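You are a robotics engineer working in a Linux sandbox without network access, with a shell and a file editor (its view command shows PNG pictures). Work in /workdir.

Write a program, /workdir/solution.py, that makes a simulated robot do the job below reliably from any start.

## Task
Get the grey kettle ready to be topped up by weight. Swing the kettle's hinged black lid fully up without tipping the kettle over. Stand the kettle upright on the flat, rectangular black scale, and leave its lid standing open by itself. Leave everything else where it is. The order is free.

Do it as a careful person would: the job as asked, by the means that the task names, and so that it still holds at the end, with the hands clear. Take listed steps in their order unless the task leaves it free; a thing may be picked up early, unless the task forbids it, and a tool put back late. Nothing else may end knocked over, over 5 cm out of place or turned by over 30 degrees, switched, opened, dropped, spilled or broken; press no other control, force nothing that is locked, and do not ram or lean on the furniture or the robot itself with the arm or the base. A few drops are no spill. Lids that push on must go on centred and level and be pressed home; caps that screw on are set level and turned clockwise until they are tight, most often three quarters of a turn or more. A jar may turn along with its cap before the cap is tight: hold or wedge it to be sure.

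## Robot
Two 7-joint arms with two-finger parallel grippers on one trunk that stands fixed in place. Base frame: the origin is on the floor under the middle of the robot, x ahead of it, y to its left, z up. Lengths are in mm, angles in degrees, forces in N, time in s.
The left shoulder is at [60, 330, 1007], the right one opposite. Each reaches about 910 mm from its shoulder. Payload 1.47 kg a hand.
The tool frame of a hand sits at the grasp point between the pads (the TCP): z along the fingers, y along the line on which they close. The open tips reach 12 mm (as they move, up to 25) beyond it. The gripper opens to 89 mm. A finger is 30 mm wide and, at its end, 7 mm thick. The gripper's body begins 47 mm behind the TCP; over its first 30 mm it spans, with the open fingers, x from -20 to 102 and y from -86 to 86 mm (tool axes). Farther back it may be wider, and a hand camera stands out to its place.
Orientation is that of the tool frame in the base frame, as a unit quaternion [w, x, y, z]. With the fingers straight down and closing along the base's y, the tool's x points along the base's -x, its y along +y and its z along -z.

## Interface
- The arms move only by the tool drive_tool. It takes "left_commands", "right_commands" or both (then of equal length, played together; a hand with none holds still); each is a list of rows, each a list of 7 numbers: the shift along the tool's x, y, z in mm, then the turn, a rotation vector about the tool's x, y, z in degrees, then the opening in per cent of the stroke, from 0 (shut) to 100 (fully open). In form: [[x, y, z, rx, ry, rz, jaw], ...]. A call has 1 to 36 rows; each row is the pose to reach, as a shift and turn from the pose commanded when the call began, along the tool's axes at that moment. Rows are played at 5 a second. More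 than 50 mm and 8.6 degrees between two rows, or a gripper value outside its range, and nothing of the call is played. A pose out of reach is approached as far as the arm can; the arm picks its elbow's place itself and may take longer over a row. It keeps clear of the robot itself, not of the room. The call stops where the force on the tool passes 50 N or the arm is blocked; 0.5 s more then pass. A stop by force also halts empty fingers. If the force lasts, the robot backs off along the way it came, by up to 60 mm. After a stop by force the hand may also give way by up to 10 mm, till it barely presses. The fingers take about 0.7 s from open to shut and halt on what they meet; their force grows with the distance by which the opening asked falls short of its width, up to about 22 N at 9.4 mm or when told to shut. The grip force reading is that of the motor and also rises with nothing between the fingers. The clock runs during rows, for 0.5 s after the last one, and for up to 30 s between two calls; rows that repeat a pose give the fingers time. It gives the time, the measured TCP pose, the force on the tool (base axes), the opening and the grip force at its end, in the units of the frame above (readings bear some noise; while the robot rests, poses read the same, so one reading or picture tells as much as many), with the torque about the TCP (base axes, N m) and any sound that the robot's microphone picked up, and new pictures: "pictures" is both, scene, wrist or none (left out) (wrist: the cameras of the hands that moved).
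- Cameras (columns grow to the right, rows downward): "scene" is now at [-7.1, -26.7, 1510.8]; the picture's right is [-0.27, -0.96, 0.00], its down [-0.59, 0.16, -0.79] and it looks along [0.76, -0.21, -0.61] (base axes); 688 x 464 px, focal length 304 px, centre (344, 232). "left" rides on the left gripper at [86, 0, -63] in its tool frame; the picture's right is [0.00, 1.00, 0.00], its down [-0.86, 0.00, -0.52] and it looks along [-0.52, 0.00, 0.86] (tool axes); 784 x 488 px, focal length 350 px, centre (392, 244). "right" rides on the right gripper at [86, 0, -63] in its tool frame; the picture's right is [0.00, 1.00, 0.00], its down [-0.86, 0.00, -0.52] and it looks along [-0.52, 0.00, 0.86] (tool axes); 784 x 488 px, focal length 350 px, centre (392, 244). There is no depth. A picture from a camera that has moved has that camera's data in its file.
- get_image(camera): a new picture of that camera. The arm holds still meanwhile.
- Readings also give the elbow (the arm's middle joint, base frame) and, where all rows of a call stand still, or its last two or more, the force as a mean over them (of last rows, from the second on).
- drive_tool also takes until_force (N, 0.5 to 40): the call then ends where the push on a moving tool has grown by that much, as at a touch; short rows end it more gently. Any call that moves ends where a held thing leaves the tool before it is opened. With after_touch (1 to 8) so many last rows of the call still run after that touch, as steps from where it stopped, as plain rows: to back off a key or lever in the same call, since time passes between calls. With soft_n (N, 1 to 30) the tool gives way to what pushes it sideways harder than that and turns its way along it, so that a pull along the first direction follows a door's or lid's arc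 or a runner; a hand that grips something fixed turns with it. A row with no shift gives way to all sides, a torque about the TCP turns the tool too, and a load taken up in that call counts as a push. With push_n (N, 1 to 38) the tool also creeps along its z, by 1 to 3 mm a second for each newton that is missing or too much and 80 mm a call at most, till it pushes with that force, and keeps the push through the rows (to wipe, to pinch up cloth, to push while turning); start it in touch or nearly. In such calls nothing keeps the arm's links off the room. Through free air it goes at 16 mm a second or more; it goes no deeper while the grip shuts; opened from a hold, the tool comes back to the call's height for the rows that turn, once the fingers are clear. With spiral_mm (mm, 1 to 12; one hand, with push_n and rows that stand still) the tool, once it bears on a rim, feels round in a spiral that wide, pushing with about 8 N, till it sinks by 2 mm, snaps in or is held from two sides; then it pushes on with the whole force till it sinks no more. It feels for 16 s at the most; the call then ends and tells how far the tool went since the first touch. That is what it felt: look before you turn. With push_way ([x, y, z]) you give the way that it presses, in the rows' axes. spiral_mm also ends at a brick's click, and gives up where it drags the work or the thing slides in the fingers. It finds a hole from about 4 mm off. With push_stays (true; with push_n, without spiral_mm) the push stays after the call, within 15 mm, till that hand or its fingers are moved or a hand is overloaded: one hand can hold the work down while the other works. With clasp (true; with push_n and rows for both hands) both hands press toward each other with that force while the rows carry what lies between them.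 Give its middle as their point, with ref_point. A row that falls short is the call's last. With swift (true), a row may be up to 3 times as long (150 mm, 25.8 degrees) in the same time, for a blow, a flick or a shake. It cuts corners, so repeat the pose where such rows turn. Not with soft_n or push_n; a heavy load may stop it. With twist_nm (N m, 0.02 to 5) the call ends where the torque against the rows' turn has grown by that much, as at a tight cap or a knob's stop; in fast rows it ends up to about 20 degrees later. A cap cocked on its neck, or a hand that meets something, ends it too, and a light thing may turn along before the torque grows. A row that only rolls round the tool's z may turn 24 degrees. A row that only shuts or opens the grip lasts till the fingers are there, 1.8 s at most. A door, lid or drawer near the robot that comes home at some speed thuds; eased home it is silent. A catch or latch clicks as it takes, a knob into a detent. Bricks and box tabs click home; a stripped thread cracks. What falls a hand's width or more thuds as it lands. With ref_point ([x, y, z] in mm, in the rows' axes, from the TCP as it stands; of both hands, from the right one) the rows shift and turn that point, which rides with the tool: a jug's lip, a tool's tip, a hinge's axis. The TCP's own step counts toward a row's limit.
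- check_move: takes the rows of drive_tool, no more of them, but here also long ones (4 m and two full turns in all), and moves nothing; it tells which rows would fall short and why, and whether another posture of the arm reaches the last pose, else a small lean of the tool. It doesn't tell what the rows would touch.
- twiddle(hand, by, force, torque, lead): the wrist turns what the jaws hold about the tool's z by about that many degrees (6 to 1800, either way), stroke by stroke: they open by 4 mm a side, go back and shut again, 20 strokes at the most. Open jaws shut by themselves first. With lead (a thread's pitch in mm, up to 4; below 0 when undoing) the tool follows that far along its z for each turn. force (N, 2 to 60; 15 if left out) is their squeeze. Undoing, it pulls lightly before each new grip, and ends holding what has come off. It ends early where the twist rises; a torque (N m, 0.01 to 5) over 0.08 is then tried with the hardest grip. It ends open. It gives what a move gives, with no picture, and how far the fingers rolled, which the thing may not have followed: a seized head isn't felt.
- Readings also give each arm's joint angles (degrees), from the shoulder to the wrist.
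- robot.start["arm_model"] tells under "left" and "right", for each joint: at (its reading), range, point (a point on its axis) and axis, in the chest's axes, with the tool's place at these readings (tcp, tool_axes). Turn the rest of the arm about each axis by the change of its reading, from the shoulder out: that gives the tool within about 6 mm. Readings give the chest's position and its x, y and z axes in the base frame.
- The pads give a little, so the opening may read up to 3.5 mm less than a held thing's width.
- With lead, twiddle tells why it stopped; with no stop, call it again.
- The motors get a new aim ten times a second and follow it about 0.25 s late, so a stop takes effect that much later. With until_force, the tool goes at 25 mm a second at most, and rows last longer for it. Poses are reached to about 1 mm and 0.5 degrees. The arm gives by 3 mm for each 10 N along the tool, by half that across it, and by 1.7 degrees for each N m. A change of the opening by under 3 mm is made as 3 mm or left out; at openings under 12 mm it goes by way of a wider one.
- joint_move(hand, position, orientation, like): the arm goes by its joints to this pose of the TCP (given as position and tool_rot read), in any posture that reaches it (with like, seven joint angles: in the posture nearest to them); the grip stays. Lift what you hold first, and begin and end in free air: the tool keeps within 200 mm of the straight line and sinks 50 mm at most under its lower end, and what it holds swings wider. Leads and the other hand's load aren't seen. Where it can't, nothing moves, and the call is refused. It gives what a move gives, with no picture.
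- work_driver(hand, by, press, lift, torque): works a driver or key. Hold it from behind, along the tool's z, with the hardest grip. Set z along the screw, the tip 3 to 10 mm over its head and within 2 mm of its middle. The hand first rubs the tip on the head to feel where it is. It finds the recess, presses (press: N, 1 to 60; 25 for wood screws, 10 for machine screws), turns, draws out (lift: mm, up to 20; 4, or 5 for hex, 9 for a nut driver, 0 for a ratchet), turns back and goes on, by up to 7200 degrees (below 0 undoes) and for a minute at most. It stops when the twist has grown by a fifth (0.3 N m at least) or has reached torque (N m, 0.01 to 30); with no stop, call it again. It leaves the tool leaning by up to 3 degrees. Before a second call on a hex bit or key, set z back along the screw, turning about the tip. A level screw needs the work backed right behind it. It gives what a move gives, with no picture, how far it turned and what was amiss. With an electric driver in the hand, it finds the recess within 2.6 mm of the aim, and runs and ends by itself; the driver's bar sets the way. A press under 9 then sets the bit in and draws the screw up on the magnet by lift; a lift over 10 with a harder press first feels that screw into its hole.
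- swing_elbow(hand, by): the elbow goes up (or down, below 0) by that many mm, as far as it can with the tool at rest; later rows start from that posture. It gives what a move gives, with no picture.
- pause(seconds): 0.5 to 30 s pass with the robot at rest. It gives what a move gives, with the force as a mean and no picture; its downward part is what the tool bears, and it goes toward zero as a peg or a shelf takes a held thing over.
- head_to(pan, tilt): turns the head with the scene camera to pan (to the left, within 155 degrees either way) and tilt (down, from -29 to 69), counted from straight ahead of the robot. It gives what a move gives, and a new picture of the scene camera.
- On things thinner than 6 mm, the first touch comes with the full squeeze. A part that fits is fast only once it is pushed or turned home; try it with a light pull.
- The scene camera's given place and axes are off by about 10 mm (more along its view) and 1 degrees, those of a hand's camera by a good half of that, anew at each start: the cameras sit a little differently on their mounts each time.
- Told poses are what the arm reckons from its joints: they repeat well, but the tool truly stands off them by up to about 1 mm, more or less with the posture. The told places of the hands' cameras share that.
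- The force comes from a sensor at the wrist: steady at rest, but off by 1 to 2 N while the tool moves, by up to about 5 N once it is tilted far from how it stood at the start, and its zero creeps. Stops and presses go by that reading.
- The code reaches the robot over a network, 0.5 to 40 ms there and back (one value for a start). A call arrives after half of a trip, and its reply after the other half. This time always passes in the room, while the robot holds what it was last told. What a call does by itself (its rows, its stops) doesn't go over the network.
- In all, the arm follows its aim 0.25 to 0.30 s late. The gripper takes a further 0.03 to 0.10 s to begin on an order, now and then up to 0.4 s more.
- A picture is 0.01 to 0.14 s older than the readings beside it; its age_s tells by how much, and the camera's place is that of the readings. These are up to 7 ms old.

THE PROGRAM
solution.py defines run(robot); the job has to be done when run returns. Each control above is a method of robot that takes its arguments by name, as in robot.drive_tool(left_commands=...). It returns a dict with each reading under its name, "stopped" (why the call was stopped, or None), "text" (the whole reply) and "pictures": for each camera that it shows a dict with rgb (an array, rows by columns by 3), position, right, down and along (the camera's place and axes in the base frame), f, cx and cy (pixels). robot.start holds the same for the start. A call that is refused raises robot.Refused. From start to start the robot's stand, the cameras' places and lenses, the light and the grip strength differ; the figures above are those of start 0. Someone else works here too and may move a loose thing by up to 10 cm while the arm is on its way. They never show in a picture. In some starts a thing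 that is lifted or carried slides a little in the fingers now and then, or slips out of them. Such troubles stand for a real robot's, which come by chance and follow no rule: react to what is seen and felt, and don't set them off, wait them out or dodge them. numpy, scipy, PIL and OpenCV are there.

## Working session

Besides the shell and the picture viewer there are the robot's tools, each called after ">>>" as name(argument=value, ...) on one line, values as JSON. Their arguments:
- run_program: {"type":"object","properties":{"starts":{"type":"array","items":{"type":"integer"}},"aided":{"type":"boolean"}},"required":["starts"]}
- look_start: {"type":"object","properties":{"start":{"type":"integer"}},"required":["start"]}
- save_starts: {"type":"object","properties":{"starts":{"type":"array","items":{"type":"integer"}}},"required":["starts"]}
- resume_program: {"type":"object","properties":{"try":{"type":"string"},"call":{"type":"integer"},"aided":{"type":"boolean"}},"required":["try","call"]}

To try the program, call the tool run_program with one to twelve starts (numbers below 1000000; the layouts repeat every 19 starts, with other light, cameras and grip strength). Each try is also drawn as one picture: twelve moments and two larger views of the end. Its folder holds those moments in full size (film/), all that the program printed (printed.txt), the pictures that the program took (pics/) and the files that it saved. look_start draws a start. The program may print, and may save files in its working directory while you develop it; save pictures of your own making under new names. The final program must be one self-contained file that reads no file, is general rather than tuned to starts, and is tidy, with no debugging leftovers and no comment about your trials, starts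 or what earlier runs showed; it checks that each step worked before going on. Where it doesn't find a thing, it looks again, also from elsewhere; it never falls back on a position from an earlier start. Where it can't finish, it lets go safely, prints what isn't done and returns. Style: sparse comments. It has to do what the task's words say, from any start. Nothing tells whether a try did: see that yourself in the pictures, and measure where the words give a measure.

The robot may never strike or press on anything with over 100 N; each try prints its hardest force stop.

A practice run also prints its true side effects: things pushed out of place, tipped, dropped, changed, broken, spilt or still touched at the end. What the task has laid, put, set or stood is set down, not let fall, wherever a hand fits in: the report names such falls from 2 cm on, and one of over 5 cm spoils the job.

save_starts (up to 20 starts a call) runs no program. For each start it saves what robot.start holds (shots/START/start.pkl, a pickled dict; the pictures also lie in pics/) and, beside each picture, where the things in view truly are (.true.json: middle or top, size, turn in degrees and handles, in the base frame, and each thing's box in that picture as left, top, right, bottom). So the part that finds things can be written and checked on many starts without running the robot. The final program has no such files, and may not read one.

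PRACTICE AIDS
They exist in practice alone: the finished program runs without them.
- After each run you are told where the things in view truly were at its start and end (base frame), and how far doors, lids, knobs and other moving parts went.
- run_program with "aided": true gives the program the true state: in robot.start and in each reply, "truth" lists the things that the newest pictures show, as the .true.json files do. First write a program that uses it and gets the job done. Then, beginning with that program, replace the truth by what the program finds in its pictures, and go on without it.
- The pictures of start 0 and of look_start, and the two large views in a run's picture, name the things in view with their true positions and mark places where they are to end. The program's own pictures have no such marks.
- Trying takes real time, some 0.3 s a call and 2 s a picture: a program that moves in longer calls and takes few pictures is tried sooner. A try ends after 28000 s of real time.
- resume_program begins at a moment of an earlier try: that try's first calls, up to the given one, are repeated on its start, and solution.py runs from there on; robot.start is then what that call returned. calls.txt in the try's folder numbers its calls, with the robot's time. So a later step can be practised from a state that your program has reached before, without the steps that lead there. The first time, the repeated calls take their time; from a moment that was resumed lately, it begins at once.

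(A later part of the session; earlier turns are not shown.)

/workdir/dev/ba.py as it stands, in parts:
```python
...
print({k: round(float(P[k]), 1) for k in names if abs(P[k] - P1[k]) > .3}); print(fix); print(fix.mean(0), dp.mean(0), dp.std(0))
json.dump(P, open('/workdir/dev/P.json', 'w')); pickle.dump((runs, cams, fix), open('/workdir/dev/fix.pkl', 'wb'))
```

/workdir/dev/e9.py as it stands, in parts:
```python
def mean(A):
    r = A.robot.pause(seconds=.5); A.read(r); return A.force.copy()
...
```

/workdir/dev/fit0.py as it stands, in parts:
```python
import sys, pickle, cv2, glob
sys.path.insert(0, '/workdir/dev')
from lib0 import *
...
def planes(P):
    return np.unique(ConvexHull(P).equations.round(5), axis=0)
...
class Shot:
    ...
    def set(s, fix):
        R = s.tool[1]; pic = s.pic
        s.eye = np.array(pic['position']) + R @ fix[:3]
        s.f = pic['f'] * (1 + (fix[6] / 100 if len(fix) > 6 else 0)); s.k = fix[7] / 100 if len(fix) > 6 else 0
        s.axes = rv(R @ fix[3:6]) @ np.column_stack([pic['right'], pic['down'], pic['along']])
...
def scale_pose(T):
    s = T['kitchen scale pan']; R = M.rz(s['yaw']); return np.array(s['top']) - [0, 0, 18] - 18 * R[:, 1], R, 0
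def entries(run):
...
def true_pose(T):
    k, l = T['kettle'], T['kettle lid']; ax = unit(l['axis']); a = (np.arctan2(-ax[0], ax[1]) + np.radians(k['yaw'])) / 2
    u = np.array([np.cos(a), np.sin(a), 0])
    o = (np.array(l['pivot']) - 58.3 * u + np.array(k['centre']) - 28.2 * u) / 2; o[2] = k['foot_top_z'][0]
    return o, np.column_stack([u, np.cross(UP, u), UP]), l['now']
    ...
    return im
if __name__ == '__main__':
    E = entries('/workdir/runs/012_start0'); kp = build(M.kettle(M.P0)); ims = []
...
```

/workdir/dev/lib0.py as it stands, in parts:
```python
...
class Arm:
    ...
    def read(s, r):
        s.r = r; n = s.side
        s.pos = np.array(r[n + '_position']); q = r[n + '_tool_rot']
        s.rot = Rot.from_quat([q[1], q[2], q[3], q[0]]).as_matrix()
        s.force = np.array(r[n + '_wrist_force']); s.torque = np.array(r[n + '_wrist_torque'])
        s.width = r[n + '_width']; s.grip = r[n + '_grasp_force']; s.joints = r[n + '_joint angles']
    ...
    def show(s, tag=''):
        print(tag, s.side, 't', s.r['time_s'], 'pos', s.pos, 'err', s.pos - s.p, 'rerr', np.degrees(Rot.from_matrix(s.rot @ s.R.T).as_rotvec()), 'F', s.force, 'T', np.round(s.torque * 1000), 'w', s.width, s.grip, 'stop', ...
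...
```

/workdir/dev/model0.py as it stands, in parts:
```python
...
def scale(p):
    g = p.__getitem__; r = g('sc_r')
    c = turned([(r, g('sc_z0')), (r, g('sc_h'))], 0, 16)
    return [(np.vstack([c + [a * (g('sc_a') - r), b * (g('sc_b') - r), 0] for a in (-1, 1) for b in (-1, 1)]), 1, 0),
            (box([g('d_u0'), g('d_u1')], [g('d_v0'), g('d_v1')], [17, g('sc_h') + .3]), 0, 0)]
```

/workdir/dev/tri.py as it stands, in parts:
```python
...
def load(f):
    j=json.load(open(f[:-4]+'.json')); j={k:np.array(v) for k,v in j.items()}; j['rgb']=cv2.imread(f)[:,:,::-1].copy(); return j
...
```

View /workdir/pics/z.png

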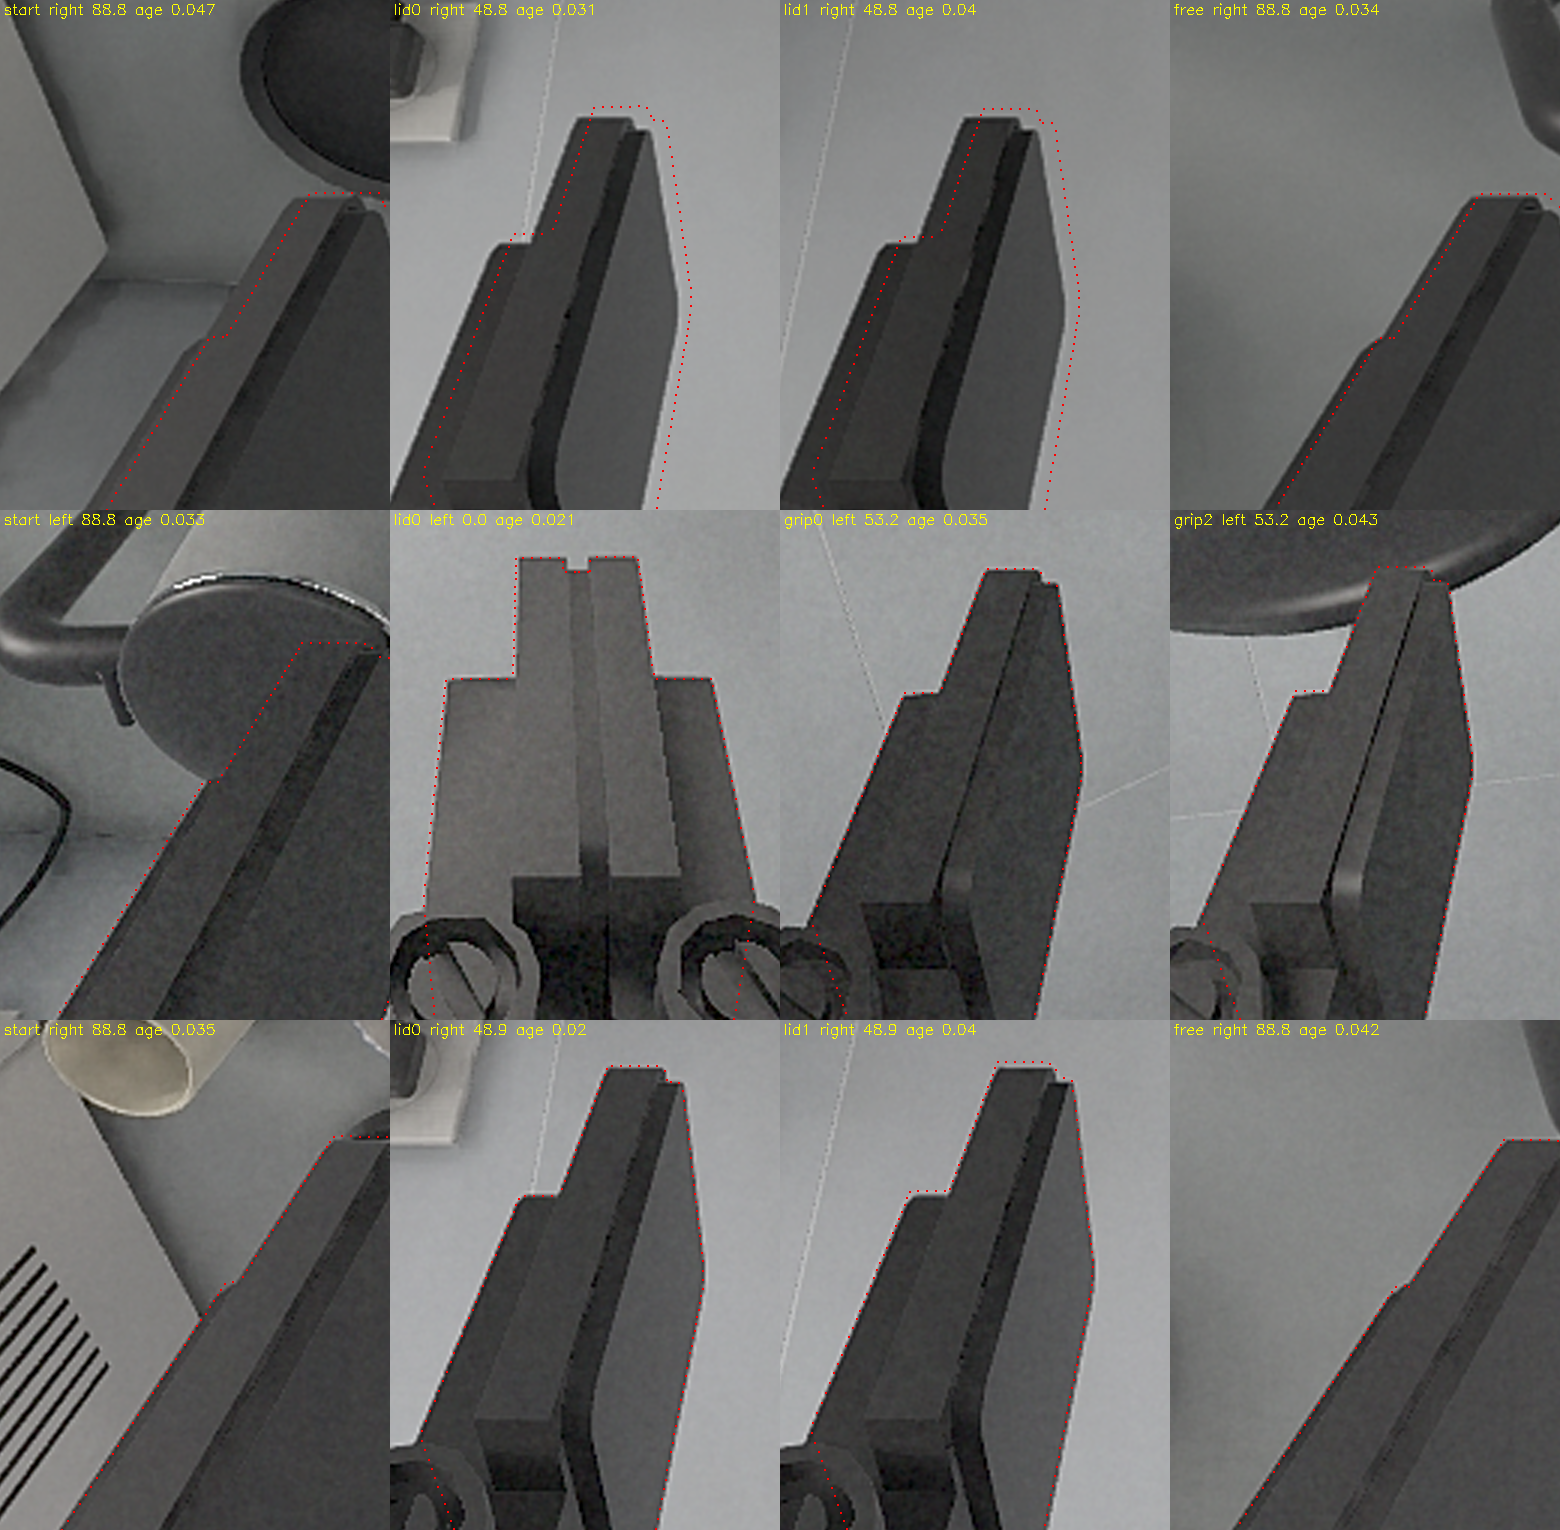

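```bash
cd /workdir; cat > dev/vis.py <<'EOF'
"""Opens the kettle's lid and stands the kettle on the scale.

The left hand holds the kettle down by its spout while the right hand swings the lid up by its
knob; the left hand then carries the kettle by its handle. Things are found by fitting the outlines
of shape models to the pictures of the hand cameras. Lengths are in mm, angles in degrees.
"""
from collections import namedtuple

import cv2
import numpy as np
from scipy.spatial import ConvexHull
from scipy.spatial.transform import Rotation

X, Y, Z = np.eye(3)


# ---------------------------------------------------------------- geometry

def turn(vector):
    return Rotation.from_rotvec(vector, degrees=True).as_matrix()


def turn_between(old, new):
    return Rotation.from_matrix(new @ old.T).as_rotvec(degrees=True)


def pointing(z, x):
    z = np.divide(z, np.linalg.norm(z))
    y = np.cross(z, x)
    y /= np.linalg.norm(y)
    return np.column_stack([np.cross(y, z), y, z])


def grid(x, y, z):
    return np.array(np.meshgrid(x, y, z), float).reshape(3, -1).T


def span(half, step):
    return np.arange(-half, half + step / 2, step)


class Pose(namedtuple('Pose', 'at axes lid', defaults=[0.])):
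    def __matmul__(self, other):
        if isinstance(other, Pose):
            return Pose(self @ other.at, self.axes @ other.axes, other.lid)
        return self.at + np.asarray(other, float) @ self.axes.T

    def inverse(self):
        return Pose(-self.at @ self.axes, self.axes.T)

    def shifted(self, by):
        return self._replace(at=self.at + by)

    def turned(self, by, about=None):
        about = self.at if about is None else about
        rotation = turn(by)
        return Pose(about + rotation @ (self.at - about), rotation @ self.axes, self.lid)

    def upright(self):
        return self._replace(axes=pointing(Z, self.axes[:, 0]))

    def tilt(self):
        return np.degrees(np.arccos(min(1., self.axes[2, 2])))

    def gap(self, other):
        return np.linalg.norm(other.at - self.at), np.linalg.norm(turn_between(self.axes, other.axes))


ORIGIN = Pose(np.zeros(3), np.eye(3))


# ---------------------------------------------------------------- shape models

class Part:
    """A convex piece of a thing. Its outline counts only where black meets a lighter tone."""

    def __init__(self, points, black=True, hinged=False):
        hull = ConvexHull(points)
        self.points = points[hull.vertices]
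        self.planes = np.unique(hull.equations.round(4), axis=0).astype('f4')
        self.black, self.hinged = black, hinged

    def place(self, pose):
        return pose @ ORIGIN.turned(pose.lid * Y, HINGE) if self.hinged else pose

    def depth(self, place, eye, rays):
        normals = self.planes[:, :3]
        outside = normals @ (place.inverse() @ eye).astype('f4') + self.planes[:, 3]
        rate = (rays @ place.axes).astype('f4') @ normals.T
        crossing = -outside / np.where(rate == 0, np.float32(1e-9), rate)
        enter = np.where(rate < 0, crossing, 0).max(1)
        leave = np.where(rate < 0, np.inf, crossing).min(1)
        return np.where(enter < leave, enter, np.inf)


def lathe(profile, sides=36):
    angle = np.linspace(0, 2 * np.pi, sides, endpoint=False)
    return np.vstack([np.column_stack([r * np.cos(angle), r * np.sin(angle), np.full(sides, z)])
                      for r, z in profile])


def tube(path, radius):
    path = np.insert(np.array(path, float), 1, 0, axis=1)
    ways = np.diff(path, axis=0)
    ways /= np.linalg.norm(ways, axis=1, keepdims=True)
    ways = np.vstack([ways[0], ways[1:] + ways[:-1], ways[-1]])
    rings = [Pose(at, pointing(way, Y)) @ lathe([(radius, 0)], 16) for at, way in zip(path, ways)]
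    return [Part(np.vstack(pair)) for pair in zip(rings, rings[1:])]


# Kettle axes: the origin under the middle of its foot, x toward the handle, z up.
HINGE = np.array([62., 0., 198.6])
KNOB = np.array([-12.7, 0., 0.])
LID_OPEN = 82.
FOOT = lathe([(78, 0)])
POT = [Part(lathe([(78.3, 16), (78.3, 28), (59.8, 196)]), black=False),
       Part(lathe([(77.3, 0), (78, 16)])),
       Part(lathe([(56, 195), (56, 196.4)]))]
KETTLE = POT + [
    Part(np.vstack([grid(-52, [-24.5, 24.5], [195, 196.4]), grid(-74.3, [-5.8, 5.8], [195, 196.4])])),
    Part(lathe([(56, 193.7), (59.4, 197.6), (57.7, 201), (30, 207.1), (8, 210)]).clip([-41.3, -99, 0]), hinged=True),
    Part(lathe([(11.5, 217.7), (11.8, 223.3), (10, 225.4), (4, 226)], 16) + KNOB, hinged=True),
    Part(lathe([(5.7, 208), (5.7, 218)], 12) + KNOB, hinged=True),
    Part(lathe([(3.2, -14.6), (3.2, 14.6)], 12) @ turn(90 * X) + HINGE),
    Part(grid([97, 125.8], [-12.6, 12.6], [20, 22.8]) @ turn(60 * Z)),
    *tube([(60, 177.2), (95.7, 180.4), (106.3, 177.8), (116.9, 168.9), (121.9, 157.7), (126.7, 70.5),
           (123, 58.7), (116.8, 50.4), (107.8, 44.7), (71, 34.3)], 11.4)]

# Scale axes: the origin under its middle, y away from the display, z up.
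PAN = np.array([0., 18., 18.])
SCALE = [Part(np.vstack([lathe([(14, 2), (14, 18)], 16) + corner for corner in grid([-71, 71], [-96, 96], 0)])),
         Part(grid([-30, 30], [-98, -73], [17, 18.3]), black=False)]

CAMERA = Pose(np.array([86., 0., -63.]), pointing([-.5165, 0, .8563], Y))


def tip_reach(width):
    return np.sqrt(55 ** 2 - (width / 2 - 8.9) ** 2) - 30


def fingers(width):
    """Pad, plate and back of both fingers, in tool axes."""
    parts = []
    for side in (-1, 1):
        for half, layer, front, chamfer in ((14.5, (0, 1.6), -.7, 1.6), (17, (1.6, 6.2), -.4, 2.9),
                                            (9.3, (6.2, 12.9), -12.4, 0)):
            y = side * (width / 2 + np.array(layer))
            points = np.vstack([grid([-half, half], y, [-36, front - chamfer]),
                                grid([chamfer - half, half - chamfer], y, front)])
            parts.append(Part(points + tip_reach(width) * Z))
    return parts


def hand_blocks(width):
    """Blocks that enclose a hand, in tool axes; the first four are its fingers."""
    blocks, tip, y = [], tip_reach(width), width / 2
    for side in (-1, 1):
        blocks += [np.vstack([grid([-19, 19], side * (y + np.array([-2, 9])), tip + 3),
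                              grid([-19, 19], side * (y + np.array([-2, 17])), [tip - 12, tip - 45])]),
                   np.vstack([grid([-20, 22], side * (y + np.array([-2, 24])), tip - 34),
                              grid([-20, 22], [0, side * 80], -60)])]
    return blocks + [grid([-45, 45], [-65, 65], [-55, -300]), grid([0, 108], [-20, 20], [-42, -110])]


# ---------------------------------------------------------------- pictures

class Shot:
    def __init__(self, picture, camera):
        self.picture, self.camera = picture, camera
        self.focal = picture['f']
        self.centre = np.array([picture['cx'], picture['cy']]) - .5
        self.grey = cv2.GaussianBlur(picture['rgb'].astype('f4').mean(2), (0, 0), .8)
        level = np.percentile(self.grey[::4, ::4], 60)
        self.tone = np.log(self.grey.clip(.25 * level, level) / level)
        self.tone[[0, -1]] = self.tone[:, [0, -1]] = np.nan

    def local(self, points):
        return (points - self.camera.at) @ self.camera.axes

    def project(self, points):
        local = self.local(points)
        return self.centre + self.focal * local[..., :2] / np.maximum(local[..., 2:], 1)

    def without(self, blocks):
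        """A copy that is blind where these convex blocks show."""
        shot = copy(self)
        shot.tone = self.tone.copy()
        for block in blocks:
            block = block[self.local(block)[:, 2] > 15]
            if len(block) > 2:
                cv2.fillConvexPoly(shot.tone, cv2.convexHull(self.project(block).astype('i4')), np.nan)
        return shot

    def tone_at(self, pixels):
        return cv2.remap(self.tone, pixels.astype('f4'), None, cv2.INTER_NEAREST, borderMode=cv2.BORDER_REPLICATE)

    def outline(self, parts, pose, spacing):
        """Points where black should border on light, their normals in the picture, and if they are on the lid."""
        places = [part.place(pose) for part in parts]
        rows = [np.empty((0, 6))]
        for index, (part, place) in enumerate(zip(parts, places)):
            points = place @ part.points
            if self.local(points)[:, 2].min() < 20:
                continue
            ring = cv2.convexHull(self.project(points).astype('f4'), returnPoints=False)[:, 0]
            points = points[np.append(ring, ring[0])]
            sides = np.diff(self.project(points), axis=0)
            lengths = np.linalg.norm(sides, axis=1)
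            ends = lengths.cumsum()
            marks = np.arange(spacing / 2, ends[-1], max(spacing, ends[-1] / 300))
            k = np.searchsorted(ends, marks)
            back = ((ends[k] - marks) / lengths[k])[:, None]
            rows.append(np.column_stack([back * points[k] + (1 - back) * points[k + 1],
                                         sides[k, ::-1] * [1, -1] / lengths[k, None], np.full(len(k), index)]))
        points, normals, owner = np.hsplit(np.vstack(rows), [3, 5])
        owner = owner[:, 0].astype(int)
        probes = np.vstack([self.project(points) + offset * normals for offset in (-.5, .7, 3)])
        rays = np.column_stack([(probes - self.centre) / self.focal, np.ones(len(probes))]) @ self.camera.axes.T
        depths = [part.depth(place, self.camera.at, rays) for part, place in zip(parts, places)]
        hit = np.argmin(depths + [np.full(len(rays), 1e9)], axis=0).reshape(3, -1)
        black = np.array([part.black for part in parts] + [False])[hit]
        keep = (hit[0] == owner) & (black[1] != black[0]) & (black[2] != black[0])
        normals[~black[0]] *= -1
        return points[keep], normals[keep], np.array([part.hinged for part in parts])[owner[keep]]

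    def edges(self, pixels, normals, reach):
        """How far along each normal the best step from black to light lies, and whether there is one."""
        steps = span(reach + 3, 1)
        line = (pixels[:, None] + steps[:, None] * normals[:, None]).astype('f4')
        grey = cv2.remap(self.grey, line, None, cv2.INTER_LINEAR, borderMode=cv2.BORDER_REPLICATE)
        tone = self.tone_at(line)
        slope = grey[:, 2:] - grey[:, :-2]
        before, here, after = slope[:, 1:-3], slope[:, 2:-2], slope[:, 3:-1]
        contrast = np.nan_to_num(tone[:, 6:] - tone[:, :-6]) * ((here >= before) & (here >= after))
        merit = contrast.clip(0, .5) * np.sqrt(here.clip(0)) * np.exp(-.7 * (steps[3:-3] / reach) ** 2)
        best = np.arange(len(line)), merit.argmax(1)
        bend = np.minimum(before[best] - 2 * here[best] + after[best], -1e-6)
        return steps[3:-3][best[1]] + (.5 * (before[best] - after[best]) / bend).clip(-.5, .5), contrast[best] > .2


# ---------------------------------------------------------------- finding things

Match = namedtuple('Match', 'pose share count')
NO_MATCH = Match(None, 0., 0)


def scan(shots, parts, seeds, shifts, margin):
    """The best shift of each seed pose, best first, by the contrast across the outline."""
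    ranked = []
    for seed in seeds:
        score = np.zeros(len(shifts))
        for shot in shots:
            zoom = shot.focal / max(shot.local(seed.at)[2], 100)
            points, normals, _ = shot.outline(parts, seed, 10 * zoom)
            if len(points):
                pixels, across = shot.project(points + shifts[:, None]), margin * zoom * normals
                contrast = shot.tone_at(pixels + across) - shot.tone_at(pixels - across)
                score += np.nan_to_num(contrast).clip(-.5, .5).mean(1)
        ranked.append((score.max(), seed.shifted(shifts[score.argmax()])))
    return [pose for _, pose in sorted(ranked, key=lambda entry: -entry[0])]


def fit(shots, parts, pose, slack, reaches=(14, 10, 7, 5, 3, 3)):
    """Pulls the outline onto the edges. slack: how far shift, turn and lid angle may stray from the given pose."""
    first, stiffness = pose, np.array(slack, float) ** -2
    for reach in reaches:
        rows, misses, seen = [], [], 0
        for shot in shots:
            points, normals, hinged = shot.outline(parts, pose, 5)
            if not len(points):
                continue
            pixels = shot.project(points)
            visible = np.isfinite(shot.tone_at(pixels[:, None] + np.array([[-3], [3]]) * normals[:, None])).all(1)
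            offsets, found = shot.edges(pixels, normals, reach)
            slant = ((pixels - shot.centre) * normals).sum(1) / shot.focal
            pull = np.column_stack([normals, -slant]) @ shot.camera.axes.T * shot.focal / shot.local(points)[:, 2:]
            swing = hinged * (np.cross(points - pose @ HINGE, pull) @ pose.axes[:, 1])
            row = np.column_stack([pull, np.radians(np.cross(points - pose.at, pull)), np.radians(swing)])
            rows.append(row[visible & found])
            misses.append(offsets[visible & found])
            seen += visible.sum()
        if seen < 20:
            return NO_MATCH
        rows, misses, step = np.vstack(rows), np.concatenate(misses), np.zeros(7)
        strayed = np.r_[pose.at - first.at, turn_between(first.axes, pose.axes), pose.lid - first.lid]
        for _ in range(4):
            weighted = rows.T * .2 / (1 + (3 * (misses - rows @ step) / reach) ** 2)
            step = np.linalg.solve(weighted @ rows + np.diag(stiffness), weighted @ misses - stiffness * strayed)
        pose = Pose(pose.at + step[:3], turn(step[3:6]) @ pose.axes, np.clip(pose.lid + step[6], 0, LID_OPEN + 2))
    count = int((abs(misses - rows @ step) < 1.8).sum())
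    return Match(pose, count / seen, count)


def best_fit(shots, parts, seeds, slack):
    return max((fit(shots, parts, seed, slack) for seed in seeds), key=lambda match: match.share * match.count)


def fit_camera(picture, width):
    """Where a hand's camera truly sits in the tool frame, from how the fingers show in its picture."""
    tips = np.vstack([grid([-40, 40], [-90, 90], tip_reach(width) - depth) for depth in (30, 50)])
    shot = Shot(picture, CAMERA._replace(at=np.zeros(3)))
    shot.tone[int(shot.project(np.array([10, 0, tip_reach(width) - 29]) - CAMERA.at)[1]):] = np.nan
    parts = [Part(part.points - CAMERA.at) for part in fingers(width)]
    seeds = scan([shot], parts, [ORIGIN], grid(*[span(18, 2)] * 3), 1.3)
    match = fit([shot], parts, seeds[0], [20, 20, 20, .6, .6, .6, 1])
    return match._replace(pose=match.pose and match.pose.inverse().shifted(CAMERA.at) @ shot.camera)
EOF
sed -i 's/^from collections import namedtuple/from collections import namedtuple\nfrom copy import copy/' dev/vis.py
cat > dev/ev.py <<'EOF'
import sys, time, pickle, glob
sys.path.insert(0, '/workdir/dev')
from vis import *
import fit0
np.set_printoptions(precision=1, suppress=True, linewidth=170)
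def told(pic): return Pose(np.array(pic['position'], float), np.column_stack([pic['right'], pic['down'], pic['along']]))
def tp(T):
    o, R, l = fit0.true_pose(T); return Pose(o - 3.3 * R[:, 0], R, l)
def shot_of(e, mount):
    tool = told(e['pic']) @ CAMERA.inverse(); blocks = []
    for side, a in e['arms'].items():
        b = hand_blocks(a[2])
        blocks += [tool @ x for x in b[:4]] if side == e['cam'] else [Pose(a[0], a[1]) @ x for x in b]
    return Shot(e['pic'], tool @ mount).without(blocks)
if __name__ == '__main__':
    runs, cams, fix = pickle.load(open('/workdir/dev/fix.pkl', 'rb')); rel = []
    for ri, r in enumerate(runs):
        E = fit0.entries(r)
        for e in E:
            a = e['arms'][e['cam']]; c = Pose(a[0], a[1]).inverse() @ told(e['pic']); rel.append(np.r_[c.at, c.axes[:, 2] * 1000])
        for cam in ('left', 'right'):
            print(r[-12:], cam, 'BA', fix[cams.index((ri, cam))][:6].round(1))
            for e in [e for e in E if e['cam'] == cam and e['tag'] in ('start', 'lid0', 'grip0')]:
                t = time.time(); m = fit_camera(e['pic'], e['arms'][cam][2])
                print('      ', e['arms'][cam][2], np.r_[m.pose.at - CAMERA.at, turn_between(CAMERA.axes, m.pose.axes)], round(m.share, 2), m.count, round(time.time() - t, 2))
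    print(np.mean(rel, 0).round(2).tolist(), np.std(rel, 0))
EOF
export OMP_NUM_THREADS=1 OPENBLAS_NUM_THREADS=1; python3 dev/ev.py
```

```text
s/012_start0 left BA [-4.8  1.7  2.  -0.  -0.3 -0. ]
       88.8 [-4.9  2.4  1.9 -0.1 -0.1  0. ] 0.89 111 0.09
       0.0 [-4.2  2.7  0.9 -0.   0.   0.1] 1.0 61 0.06
       54.0 [-5.2  2.5  1.8 -0.2  0.   0. ] 1.0 103 0.06
s/012_start0 right BA [ 0.8 -3.6  2.9  0.2 -0.7  0.1]
       88.8 [ 0.9 -3.   0.9  0.2 -0.   0. ] 0.78 86 0.05
       48.9 [ 0.3 -2.9  1.2  0.2  0.   0.1] 1.0 88 0.04
       88.8 [ 1.  -3.   0.8  0.2 -0.1  0.1] 1.0 109 0.05
s/012_start1 left BA [-4.  -4.9 -0.8 -0.   0.1  0.2]
       88.8 [-3.8 -4.5 -0.7 -0.2  0.2  0. ] 0.81 110 0.05
       0.0 [-2.9 -4.2 -1.1 -0.   0.   0. ] 0.98 60 0.04
       53.2 [-3.9 -4.  -0.5 -0.   0.1  0.2] 0.87 89 0.04
s/012_start1 right BA [-0.6 -3.4  2.8 -0.3  0.5  0.4]
       88.8 [-0.1 -1.   4.1 -0.1  0.1  0.4] 0.98 104 0.04
       48.8 [-0.5 -1.   4.7 -0.   0.1  0.4] 1.0 84 0.05
       88.8 [ 0.1 -1.   4.  -0.1  0.1  0.4] 1.0 106 0.04
/012_start12 left BA [-2.  -0.9  7.1  0.1  0.3  0.3]
       88.8 [ 2.3 -3.7  3.1  0.1  0.2 -0.2] 0.5 50 0.04
       0.0 [ 0.1 -0.5  6.2 -0.1  0.   0. ] 0.96 52 0.03
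       52.9 [-1.9 -0.5  8.1 -0.1  0.1  0.1] 1.0 81 0.04
/012_start12 right BA [ 1.  -0.9 -5.  -0.2  0.   0.1]
       88.8 [ 1.1  0.6 -4.7 -0.1  0.1  0.1] 0.74 87 0.04
       48.8 [ 0.5  0.6 -4.  -0.1  0.   0.2] 1.0 97 0.04
       88.8 [ 1.2  0.7 -4.6 -0.1  0.   0.2] 1.0 119 0.04
s/012_start4 left BA [-0.5 -4.5  1.3 -0.9  0.4 -0.3]
       88.7 [ 0.  -2.2  1.6  0.1  0.1 -0.1] 0.68 75 0.04
       0.0 [ 1.6 -2.2  1.2 -0.1  0.   0. ] 1.0 54 0.03
       53.1 [-0.1 -2.4  2.5 -0.4  0.1  0. ] 0.97 84 0.04
       53.1 [-0.1 -2.4  2.5 -0.4  0.1  0. ] 1.0 87 0.04
s/012_start4 right BA [ 6.  -2.1  4.1  0.  -0.4 -0.2]
       88.7 [ 5.7 -1.4  3.4  0.2  0.  -0.1] 0.96 90 0.04
       48.7 [ 5.  -1.4  4.   0.1  0.  -0.1] 1.0 74 0.04
       88.7 [ 5.9 -1.4  3.1  0.2  0.  -0.1] 0.97 88 0.04
       88.7 [ 5.9 -1.2  3.   0.1  0.  -0. ] 0.74 67 0.04
s/012_start9 left BA [-14.9  -2.5   5.1  -0.5   0.4   0.3]
       88.8 [-11.6  -1.6   7.2  -0.3   0.1   0.4] 0.75 94 0.06
       0.0 [-10.7  -1.6   6.7  -0.2   0.    0.2] 1.0 64 0.04
       53.2 [-11.8  -1.6   7.4  -0.4   0.1   0.3] 0.82 89 0.05
s/012_start9 right BA [-7.8 -5.6  4.   0.4  0.1 -0.6]
       88.8 [-7.7 -4.  -6.7  0.2  0.1  0. ] 0.47 65 0.05
       48.9 [-8.1 -4.3  4.3  0.6  0.1 -0.3] 1.0 106 0.05
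       88.8 [-7.7 -4.2  3.7  0.6  0.2 -0.3] 0.98 124 0.06
s/011_start2 left BA [-2.9 -5.2  0.   0.  -0.  -0.3]
       88.9 [-2.6 -4.   0.3  0.2  0.  -0.2] 0.83 100 0.06
       0.0 [-1.8 -4.1 -0.3  0.   0.  -0.1] 0.98 58 0.04
       53.0 [-3.2 -4.   0.9  0.1  0.1 -0.2] 0.97 95 0.05
s/011_start2 right BA [ 0.6 -2.7 -0.2  0.4  0.3 -0.4]
       88.9 [ 1.4 -1.2  0.   0.5  0.1 -0.2] 0.89 97 0.05
       48.8 [ 0.9 -1.3  0.8  0.4  0.  -0.2] 1.0 89 0.06
       88.9 [  1.6  -1.4 -10.8   0.2   0.1  -0.2] 0.37 47 0.05
s/011_start3 left BA [-6.  -1.8  0.4 -0.6  0.4 -0.1]
       88.8 [-5.3 -0.5  1.  -0.3  0.1  0. ] 0.84 107 0.06
       0.0 [-4.1 -0.3  0.2 -0.1  0.   0.1] 1.0 61 0.04
       53.1 [-5.5 -0.6  1.3 -0.4  0.1 -0. ] 0.99 101 0.05
s/011_start3 right BA [ 6.4 -3.2 -6.4 -0.8  0.1 -0.6]
       88.8 [ 6.3 -0.9 -6.7 -0.3  0.1 -0. ] 0.84 92 0.06
       48.8 [ 5.6 -1.2 -6.1 -0.3  0.1 -0.2] 1.0 90 0.04
       88.8 [ 6.4 -0.9 -7.1 -0.3  0.1 -0. ] 0.99 110 0.04
[86.01, 0.89, -62.48, -516.87, -0.16, 856.07] [0.7 0.4 0.6 1.  1.3 0.6]
```

```bash
cd /workdir; cat > /tmp/a.py <<'EOF'
import sys; sys.path.insert(0,'/workdir/dev')
from ev import *
np.set_printoptions(precision=2)
for r in sorted(glob.glob('/workdir/runs/012_*'))[:4]:
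    E = fit0.entries(r)
    for cam in ('left','right'):
        rel=[]
        for e in E:
            if e['cam']==cam:
                a = e['arms'][cam]; c = Pose(a[0], a[1]).inverse() @ told(e['pic']); rel.append(np.r_[c.at, turn_between(CAMERA.axes,c.axes)])
        print(r[-8:],cam,np.mean(rel,0),np.std(rel,0),rel[0])
st=pickle.load(open(r+'/log.pkl','rb'))[-1]['r']; print(st['left_tool_rot'],st['left_position'],{k:np.array(v).tolist() for k,v in st['pictures']['left'].items() if k!='rgb'})
EOF
python3 /tmp/a.py
```

```text
2_start0 left [ 85.92   0.86 -62.32  -0.03  -0.05   0.03] [0.17 0.23 0.22 0.05 0.07 0.04] [ 85.88   0.63 -62.37  -0.06   0.01  -0.04]
2_start0 right [ 85.9    0.73 -63.13  -0.03  -0.03   0.02] [0.21 0.38 0.17 0.02 0.03 0.01] [ 85.93   1.07 -62.83  -0.07  -0.04   0.03]
2_start1 left [ 85.99   0.94 -62.33  -0.03  -0.03  -0.  ] [0.24 0.21 0.23 0.05 0.04 0.05] [ 86.2    1.08 -62.2   -0.06   0.04  -0.  ]
2_start1 right [ 85.84   1.69 -62.45   0.15   0.01  -0.01] [0.18 0.84 0.58 0.15 0.04 0.06] [ 86.     0.8  -62.8    0.02   0.03   0.03]
_start12 left [ 85.89   0.88 -62.44  -0.01  -0.08  -0.01] [0.24 0.18 0.21 0.05 0.05 0.04] [ 85.9    0.8  -62.3   -0.01  -0.05  -0.04]
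_start12 right [ 85.68   1.07 -62.54  -0.08   0.04  -0.06] [0.17 0.28 0.54 0.04 0.04 0.02] [ 85.5    1.   -62.8   -0.03  -0.02  -0.03]
2_start4 left [ 85.96   0.89 -62.4    0.02  -0.01  -0.05] [0.15 0.21 0.29 0.07 0.06 0.05] [ 85.88   0.65 -62.07   0.09  -0.     0.01]
2_start4 right [ 85.7    0.54 -62.75   0.03  -0.09   0.01] [0.15 0.3  0.21 0.04 0.04 0.01] [ 85.85   0.73 -62.74   0.13   0.02  -0.01]
[0.001, 0.001, 1.0, 0.001] [362.1, 150.2, 1259.6] {'position': [276.1, 150.9, 1321.5], 'right': [0.0022, 1.0, 0.0004], 'down': [0.8552, -0.0021, 0.5182], 'along': [0.5182, -0.0008, -0.8552], 'f': 350.5, 'cx': 392.0, 'cy': 244.0, 'age_s': 0.037}
```

```bash
cd /workdir; python3 - <<'EOF'
s=open('dev/vis.py').read()
s=s.replace("CAMERA = Pose(np.array([86., 0., -63.]), pointing([-.5165, 0, .8563], Y))","CAMERA = Pose(np.array([85.9, .85, -62.5]), pointing([-.5169, 0, .8561], Y))")
s=s.replace("    tips = np.vstack([grid([-40, 40], [-90, 90], tip_reach(width) - depth) for depth in (30, 50)])\n","")
s=s.replace("""    seeds = scan([shot], parts, [ORIGIN], grid(*[span(18, 2)] * 3), 1.3)
    match = fit([shot], parts, seeds[0], [20, 20, 20, .6, .6, .6, 1])""","""    seeds = [ORIGIN.shifted(z * Z) for z in span(15, 6)]
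    seeds = scan([shot], parts, seeds, grid(span(20, 2), span(16, 1), span(2, 2)), 1.3)
    match = best_fit([shot], parts, seeds, [20, 20, 20, .6, .6, .6, 1])""")
open('dev/vis.py','w').write(s)
EOF
cat > /tmp/a.py <<'EOF'
import sys; sys.path.insert(0,'/workdir/dev')
from ev import *
from collections import defaultdict
runs = sorted(glob.glob('/workdir/runs/012_*')) + sorted(glob.glob('/workdir/runs/011_start[23]'))
st=defaultdict(list); rng=np.random.default_rng(0); sr=defaultdict(list)
for r in runs:
    E = fit0.entries(r); mount={}
    for cam in ('left','right'):
        ms=[fit_camera(e['pic'], e['arms'][cam][2]) for e in E if e['cam']==cam and e['tag'] in ('start','lid0','grip0','free','lid1')]
        print([round(m.share,2) for m in ms],end=' ')
        mount[cam]=max(ms,key=lambda m:m.share*m.count).pose
    print()
    for e in E:
        T=tp(e['T']); s=shot_of(e,mount[e['cam']]); t=time.time()
        p=T.shifted(rng.normal(0,2,3)).turned([0,0,rng.normal(0,2)])
        m=fit([s],KETTLE,p,[30,30,30,3,3,3,3])
        if m.pose is None: print('none',e['tag'],e['cam']); continue
        d=((m.pose@[30,0,200])-(T@[30,0,200]))@T.axes
        st[e['tag'],e['cam']].append(np.r_[d,turn_between(T.axes,m.pose.axes)@T.axes,m.pose.lid-T.lid,m.share*100,m.count,time.time()-t])
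for k,v in st.items():
    v=np.array(v); print('%-8s %-5s'%k,v[:,:7].mean(0),v[:,:7].std(0),'share',v[:,7].min().round(),v[:,7].mean().round(),'n',v[:,8].min(),v[:,9].mean().round(2))
EOF
export OMP_NUM_THREADS=1 OPENBLAS_NUM_THREADS=1; python3 /tmp/a.py
```

```text
[np.float64(0.89), np.float64(1.0), np.float64(1.0), np.float64(1.0), np.float64(1.0)] [np.float64(0.79), np.float64(1.0), np.float64(1.0), np.float64(1.0), np.float64(1.0)] 
[np.float64(0.82), np.float64(0.98), np.float64(0.98), np.float64(1.0), np.float64(0.87)] [np.float64(0.98), np.float64(1.0), np.float64(1.0), np.float64(1.0), np.float64(1.0)] 
[np.float64(0.84), np.float64(0.98), np.float64(0.98), np.float64(0.98), np.float64(1.0)] [np.float64(0.74), np.float64(1.0), np.float64(1.0), np.float64(0.99), np.float64(1.0)] 
[np.float64(0.79), np.float64(1.0), np.float64(1.0), np.float64(1.0), np.float64(0.97), np.float64(1.0)] [np.float64(0.96), np.float64(1.0), np.float64(1.0), np.float64(0.97), np.float64(0.97), np.float64(0.75)] 
[np.float64(0.75), np.float64(1.0), np.float64(1.0), np.float64(1.0), np.float64(0.82)] [np.float64(0.87), np.float64(1.0), np.float64(1.0), np.float64(0.98), np.float64(0.98)] 
[np.float64(0.84), np.float64(1.0), np.float64(1.0), np.float64(1.0), np.float64(0.97)] [np.float64(0.89), np.float64(1.0), np.float64(1.0), np.float64(0.99), np.float64(1.0)] 
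[np.float64(0.84), np.float64(1.0), np.float64(1.0), np.float64(1.0), np.float64(0.99)] [np.float64(0.84), np.float64(1.0), np.float64(1.0), np.float64(1.0), np.float64(0.99)] 
start    left  [ 0.8  1.6 -1.3  0.  -0.  -0.   0. ] [1.3 1.9 1.9 0.3 0.2 0.2 0. ] share 88.0 91.0 n 84.0 0.08
start    right [ 1.2  0.5 -1.1 -0.   0.   0.2  0.1] [1.1 1.3 1.6 0.3 0.2 0.3 0.1] share 90.0 93.0 n 116.0 0.07
lid0     left  [ 0.3  0.5  0.2 -0.  -0.1 -0.   0. ] [0.8 1.4 0.9 0.3 0.2 0.3 0. ] share 72.0 79.0 n 97.0 0.11
lid0     right [ 0.5 -0.6  0.1  0.1 -0.1  0.   0. ] [0.4 0.9 0.8 0.2 0.1 0.3 0. ] share 96.0 97.0 n 165.0 0.11
lid1     left  [-0.   0.4  0.5  0.6  0.5  0.9  0. ] [1.6 1.4 1.1 0.7 0.2 0.6 0. ] share 52.0 75.0 n 53.0 0.14
lid1     right [-0.1 -0.9  0.4  0.1 -0.   0.1  0. ] [0.2 0.6 0.6 0.2 0.1 0.2 0. ] share 92.0 94.0 n 214.0 0.15
lid2     right [-0.1 -0.8  0.2  0.1 -0.1  0.1  0.2] [0.2 0.6 0.6 0.2 0.1 0.2 0. ] share 91.0 94.0 n 205.0 0.15
pressed  right [-0.  -0.9  0.2  0.1 -0.1  0.2  0.3] [0.2 0.7 0.5 0.2 0.1 0.2 0.1] share 92.0 95.0 n 202.0 0.16
open     right [ 0.3 -0.9  0.3 -0.8 -0.2  0.2  0.1] [0.6 0.8 0.2 0.2 0.1 0.3 0.1] share 89.0 90.0 n 199.0 0.24
free     left  [ 1.7  1.7 -1.6 -0.1  0.1  0.2  0.4] [1.4 1.6 1.2 0.2 0.1 0.3 0.2] share 69.0 77.0 n 113.0 0.11
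free     right [ 0.3  0.9 -2.1 -0.3 -0.2  0.2 -0.2] [0.9 1.1 0.7 0.2 0.1 0.2 0.1] share 83.0 85.0 n 144.0 0.09
grip0    left  [ 0.1  1.6 -0.5 -0.   0.1  0.3 -0.2] [1.4 1.2 1.  0.2 0.2 0.3 0.2] share 81.0 87.0 n 234.0 0.1
grip0    right [ 0.4  1.  -2.3 -0.3 -0.2  0.2 -0.1] [0.9 1.1 0.6 0.2 0.1 0.2 0.1] share 83.0 86.0 n 133.0 0.08
grip1    left  [ 0.   0.7  0.4  0.2 -0.   0.   0.2] [1.4 0.8 1.3 0.3 0.2 0.4 0.1] share 85.0 89.0 n 271.0 0.11
grip2    left  [ 0.8 -0.4  0.7  0.  -0.  -0.   0.1] [2.3 3.4 1.5 0.2 0.1 0.5 0.2] share 79.0 87.0 n 244.0 0.14
grip2    right [ 0.6  0.3 -2.4 -0.3 -0.2  0.1 -0.1] [1.4 2.6 0.8 0.2 0.1 0.2 0.2] share 88.0 92.0 n 104.0 0.08
grip3    left  [ 0.8  0.5  0.2 -0.1 -0.1  0.2  0.1] [1.6 1.5 0.9 0.2 0.2 0.4 0.1] share 80.0 83.0 n 294.0 0.19
grip3    right [-0.1  0.9 -2.4 -0.3 -0.2  0.2 -0.1] [0.7 1.2 0.8 0.3 0.2 0.2 0.2] share 93.0 95.0 n 84.0 0.08
shut     left  [ 1.3  0.5  1.5  0.1  0.3 -0.  -1.5] [1.8 1.2 0.6 0.2 0.4 0.5 0.2] share 78.0 82.0 n 155.0 0.31
up       right [ 2.   0.9  4.7 -0.6  2.  -0.4 -0.1] [3.3 1.4 2.3 0.6 2.8 0.4 0.3] share 87.0 92.0 n 65.0 0.08
up       left  [ 1.9  1.6  3.3 -0.6  2.3  0.8 -1.1] [5.6 6.5 1.9 2.2 2.4 2.1 2. ] share 26.0 62.0 n 65.0 0.3
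half     right [ 0.6  2.4  4.3 -0.   2.  -0.   0.7] [2.9 1.5 3.3 0.5 2.9 0.3 0.5] share 95.0 97.0 n 59.0 0.07
over     right [ 0.7  1.6  4.9 -0.5  1.8  0.1  0.5] [3.4 2.4 3.9 0.5 2.2 0.5 0.8] share 88.0 95.0 n 30.0 0.07
over     left  [ 0.3  3.1  3.6 -2.1  0.2  0.2 -1.4] [2.9 2.9 3.6 2.7 3.6 1.4 1.3] share 45.0 61.0 n 105.0 0.31
out      right [-1.6  1.5 -3.2 -0.3 -0.5  0.2  0.2] [1.4 1.5 1.  0.2 0.2 0.1 0.2] share 82.0 86.0 n 81.0 0.07
out      left  [ 0.   0.7  0.3  0.  -0.   0.2  0.1] [1.5 0.9 1.2 0.2 0.1 0.3 0.1] share 71.0 76.0 n 276.0 0.16
end      right [-1.6  1.3 -3.1 -0.4 -0.4  0.2  0.1] [1.2 1.7 0.9 0.2 0.2 0.2 0.1] share 71.0 74.0 n 84.0 0.07
end      left  [-0.2  0.7  0.3  0.1 -0.2  0.1  0.4] [1.2 0.9 1.4 0.4 0.2 0.3 0.1] share 73.0 82.0 n 212.0 0.13
grip1    right [ 1.3  1.7 -2.2 -0.2 -0.3  0.1 -0.1] [0.6 0.3 0.2 0.1 0.2 0.2 0.1] share 91.0 92.0 n 125.0 0.08
```

```bash
cd /workdir; cat > /tmp/a.py <<'EOF'
import sys; sys.path.insert(0,'/workdir/dev')
from ev import *
runs = sorted(glob.glob('/workdir/runs/012_*')) + sorted(glob.glob('/workdir/runs/011_start[23]'))
ims=[]
for r in runs:
    E = fit0.entries(r); cam='left'
    ms=[fit_camera(e['pic'], e['arms'][cam][2]) for e in E if e['cam']==cam and e['tag'] in ('start','lid0','grip0','free','lid1')]
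    mount=max(ms,key=lambda m:m.share*m.count).pose
    print(r[-8:],mount.at-CAMERA.at,end=' ')
    for e in E:
        if e['cam']!=cam or e['tag'] not in ('start','lid0','grip0','grip2','grip3','out'): continue
        T=tp(e['T']); s=shot_of(e,mount); m=fit([s],KETTLE,T,[30,30,30,3,3,3,3])
        print(e['tag'],((m.pose@[30,0,200])-(T@[30,0,200]))@T.axes,end=' ')
        if r.endswith('start9') and e['tag'] in ('lid0','grip3'):
            im=(255*(e['pic']['rgb']/255)**.6).astype('u1'); tool=told(e['pic'])@CAMERA.inverse()
            for parts,p,c in ((KETTLE,T,(255,0,0)),(fingers(e['arms'][cam][2]),tool,(255,255,0))):
                for u,v in s.project(s.outline(parts,p,4)[0]): cv2.circle(im,(int(u+.5),int(v+.5)),0,c)
            ims.append(im)
    print()
cv2.imwrite('/workdir/pics/z.png',np.hstack(ims)[:,:,::-1])
EOF
export OMP_NUM_THREADS=1 OPENBLAS_NUM_THREADS=1; python3 /tmp/a.py
```

```text
2_start0 [-5.1  1.6  1.3] start [-0.8  0.2 -3.8] lid0 [-0.2 -1.4 -1.2] grip0 [ 1.5  0.5 -0.6] grip2 [1.3 1.1 0.8] grip3 [0.6 0.9 0.4] out [0.3 1.2 0. ] 
2_start1 [-3.7 -5.4 -1.1] start [-0.7  0.4 -2.4] lid0 [-0.5 -0.2 -0.2] grip0 [ 1.   0.1 -1.4] grip2 [ 0.4  1.2 -0.5] grip3 [ 0.1  1.  -0.5] out [-0.3  0.5 -0.3] 
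_start12 [-1.8 -1.4  7.6] start [ 0.6  4.4 -2.5] lid0 [0.2 1.5 0.1] grip0 [-1.2  0.1 -1.6] grip2 [-1.7  0.4 -1.2] grip3 [-1.7  0.  -0.8] out [-1.5  0.1 -0.9] 
2_start4 [ 0.  -3.3  2.1] start [3.5 4.6 2.3] lid0 [ 0.3  3.2 -0.5] grip0 [-0.3  2.7  0.8] grip2 [ 4.7 -9.1  3.3] grip0 [-0.4  2.1  1.2] grip2 [ 2.2 -1.2  2.9] grip3 [ 2.6 -2.1  1.8] out [ 1.9 -0.9  3. ] 
2_start9 [-11.7  -2.5   6.9] start [ 0.7 -0.3 -1.8] lid0 [ 2.1 -0.3  0.2] grip0 [ 2.   2.6 -1.2] grip2 [2.8 2.4 0.2] grip3 [ 2.5  2.5 -0.1] out [ 2.1  2.2 -0.1] 
1_start2 [-3.1 -4.9  0.4] start [ 1.9  0.9 -1.6] lid0 [0.6 0.7 0.8] grip0 [ 0.8  1.2 -0.6] grip2 [-0.3  0.6 -0.3] out [-0.2  0.5 -0.3] 
1_start3 [-5.4 -1.5  0.8] start [0.8 1.  0.4] lid0 [-0.1  1.1  1.9] grip0 [-2.4  3.1 -0.5] grip2 [-2.9  1.2  0.3] out [-2.2  1.   0.4] 
```

View /workdir/pics/z.png

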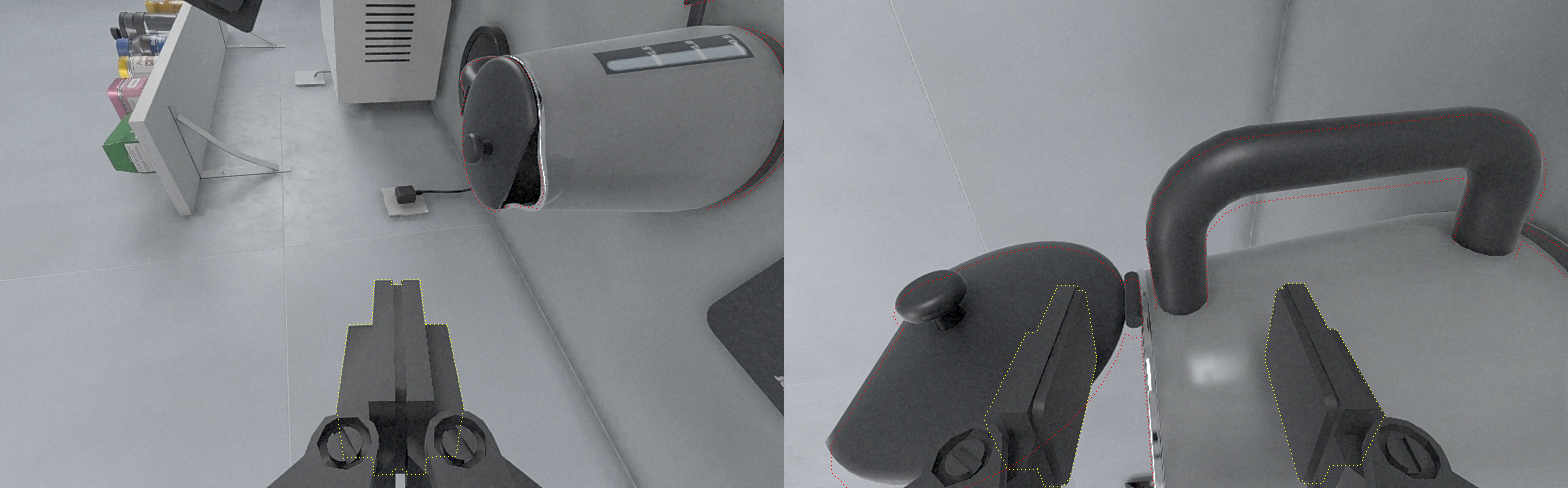

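```bash
cd /workdir; cat > /tmp/a.py <<'EOF'
import sys; sys.path.insert(0,'/workdir/dev')
from ev import *
ims=[]
r='/workdir/runs/012_start12'
E = fit0.entries(r); mount={c:max([fit_camera(e['pic'], e['arms'][c][2]) for e in E if e['cam']==c and e['tag'] in ('start','lid0','grip0')],key=lambda m:m.share*m.count).pose for c in ('left','right')}
for e in E:
    if (e['tag'],e['cam']) not in (('up','right'),('over','right'),('up','left'),('end','right')): continue
    T=tp(e['T']); s=shot_of(e,mount[e['cam']]); m=fit([s],KETTLE,T,[30,30,30,10,10,10,3],(30,20,14,10,7,5,3,3))
    S=Pose(*fit0.scale_pose(e['T'])); s2=s.without([p.place(m.pose)@p.points for p in KETTLE]); ms=fit([s2],SCALE,S,[30,30,3,.1,.1,10,1])
    print(e['tag'],e['cam'],m.pose.tilt(),(m.pose@FOOT)[:,2].min(),m.share,m.count,ms.pose and ms.pose.at-S.at,ms.share,ms.count)
    im=(255*(e['pic']['rgb']/255)**.6).astype('u1'); im[np.isnan(s.tone)]//=np.array([1,1,2],'u1')
    for parts,p,c in ((KETTLE,m.pose,(255,0,0)),(SCALE,ms.pose or S,(0,255,0))):
        for u,v in s.project(s.outline(parts,p,4)[0]): cv2.circle(im,(int(u+.5),int(v+.5)),0,c)
    ims.append(im)
cv2.imwrite('/workdir/pics/z.png',np.vstack([np.hstack(ims[:2]),np.hstack(ims[2:])])[:,:,::-1])
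EOF
export OMP_NUM_THREADS=1 OPENBLAS_NUM_THREADS=1; python3 /tmp/a.py
```

```text
up right 4.942258549427043 788.5855738496983 0.9861111111111112 71 [ 0.4 -2.6 -0.8] 0.9390243902439024 77
up left 4.32439874125758 794.0592832446669 0.8899082568807339 194 None 0.0 0
over right 11.306481751813822 781.7015866312404 0.6875 33 None 0.0 0
end right 0.5387457345890458 787.1238676017178 0.7419354838709677 92 [-1.3  5.9 -0.4] 0.6666666666666666 22
```

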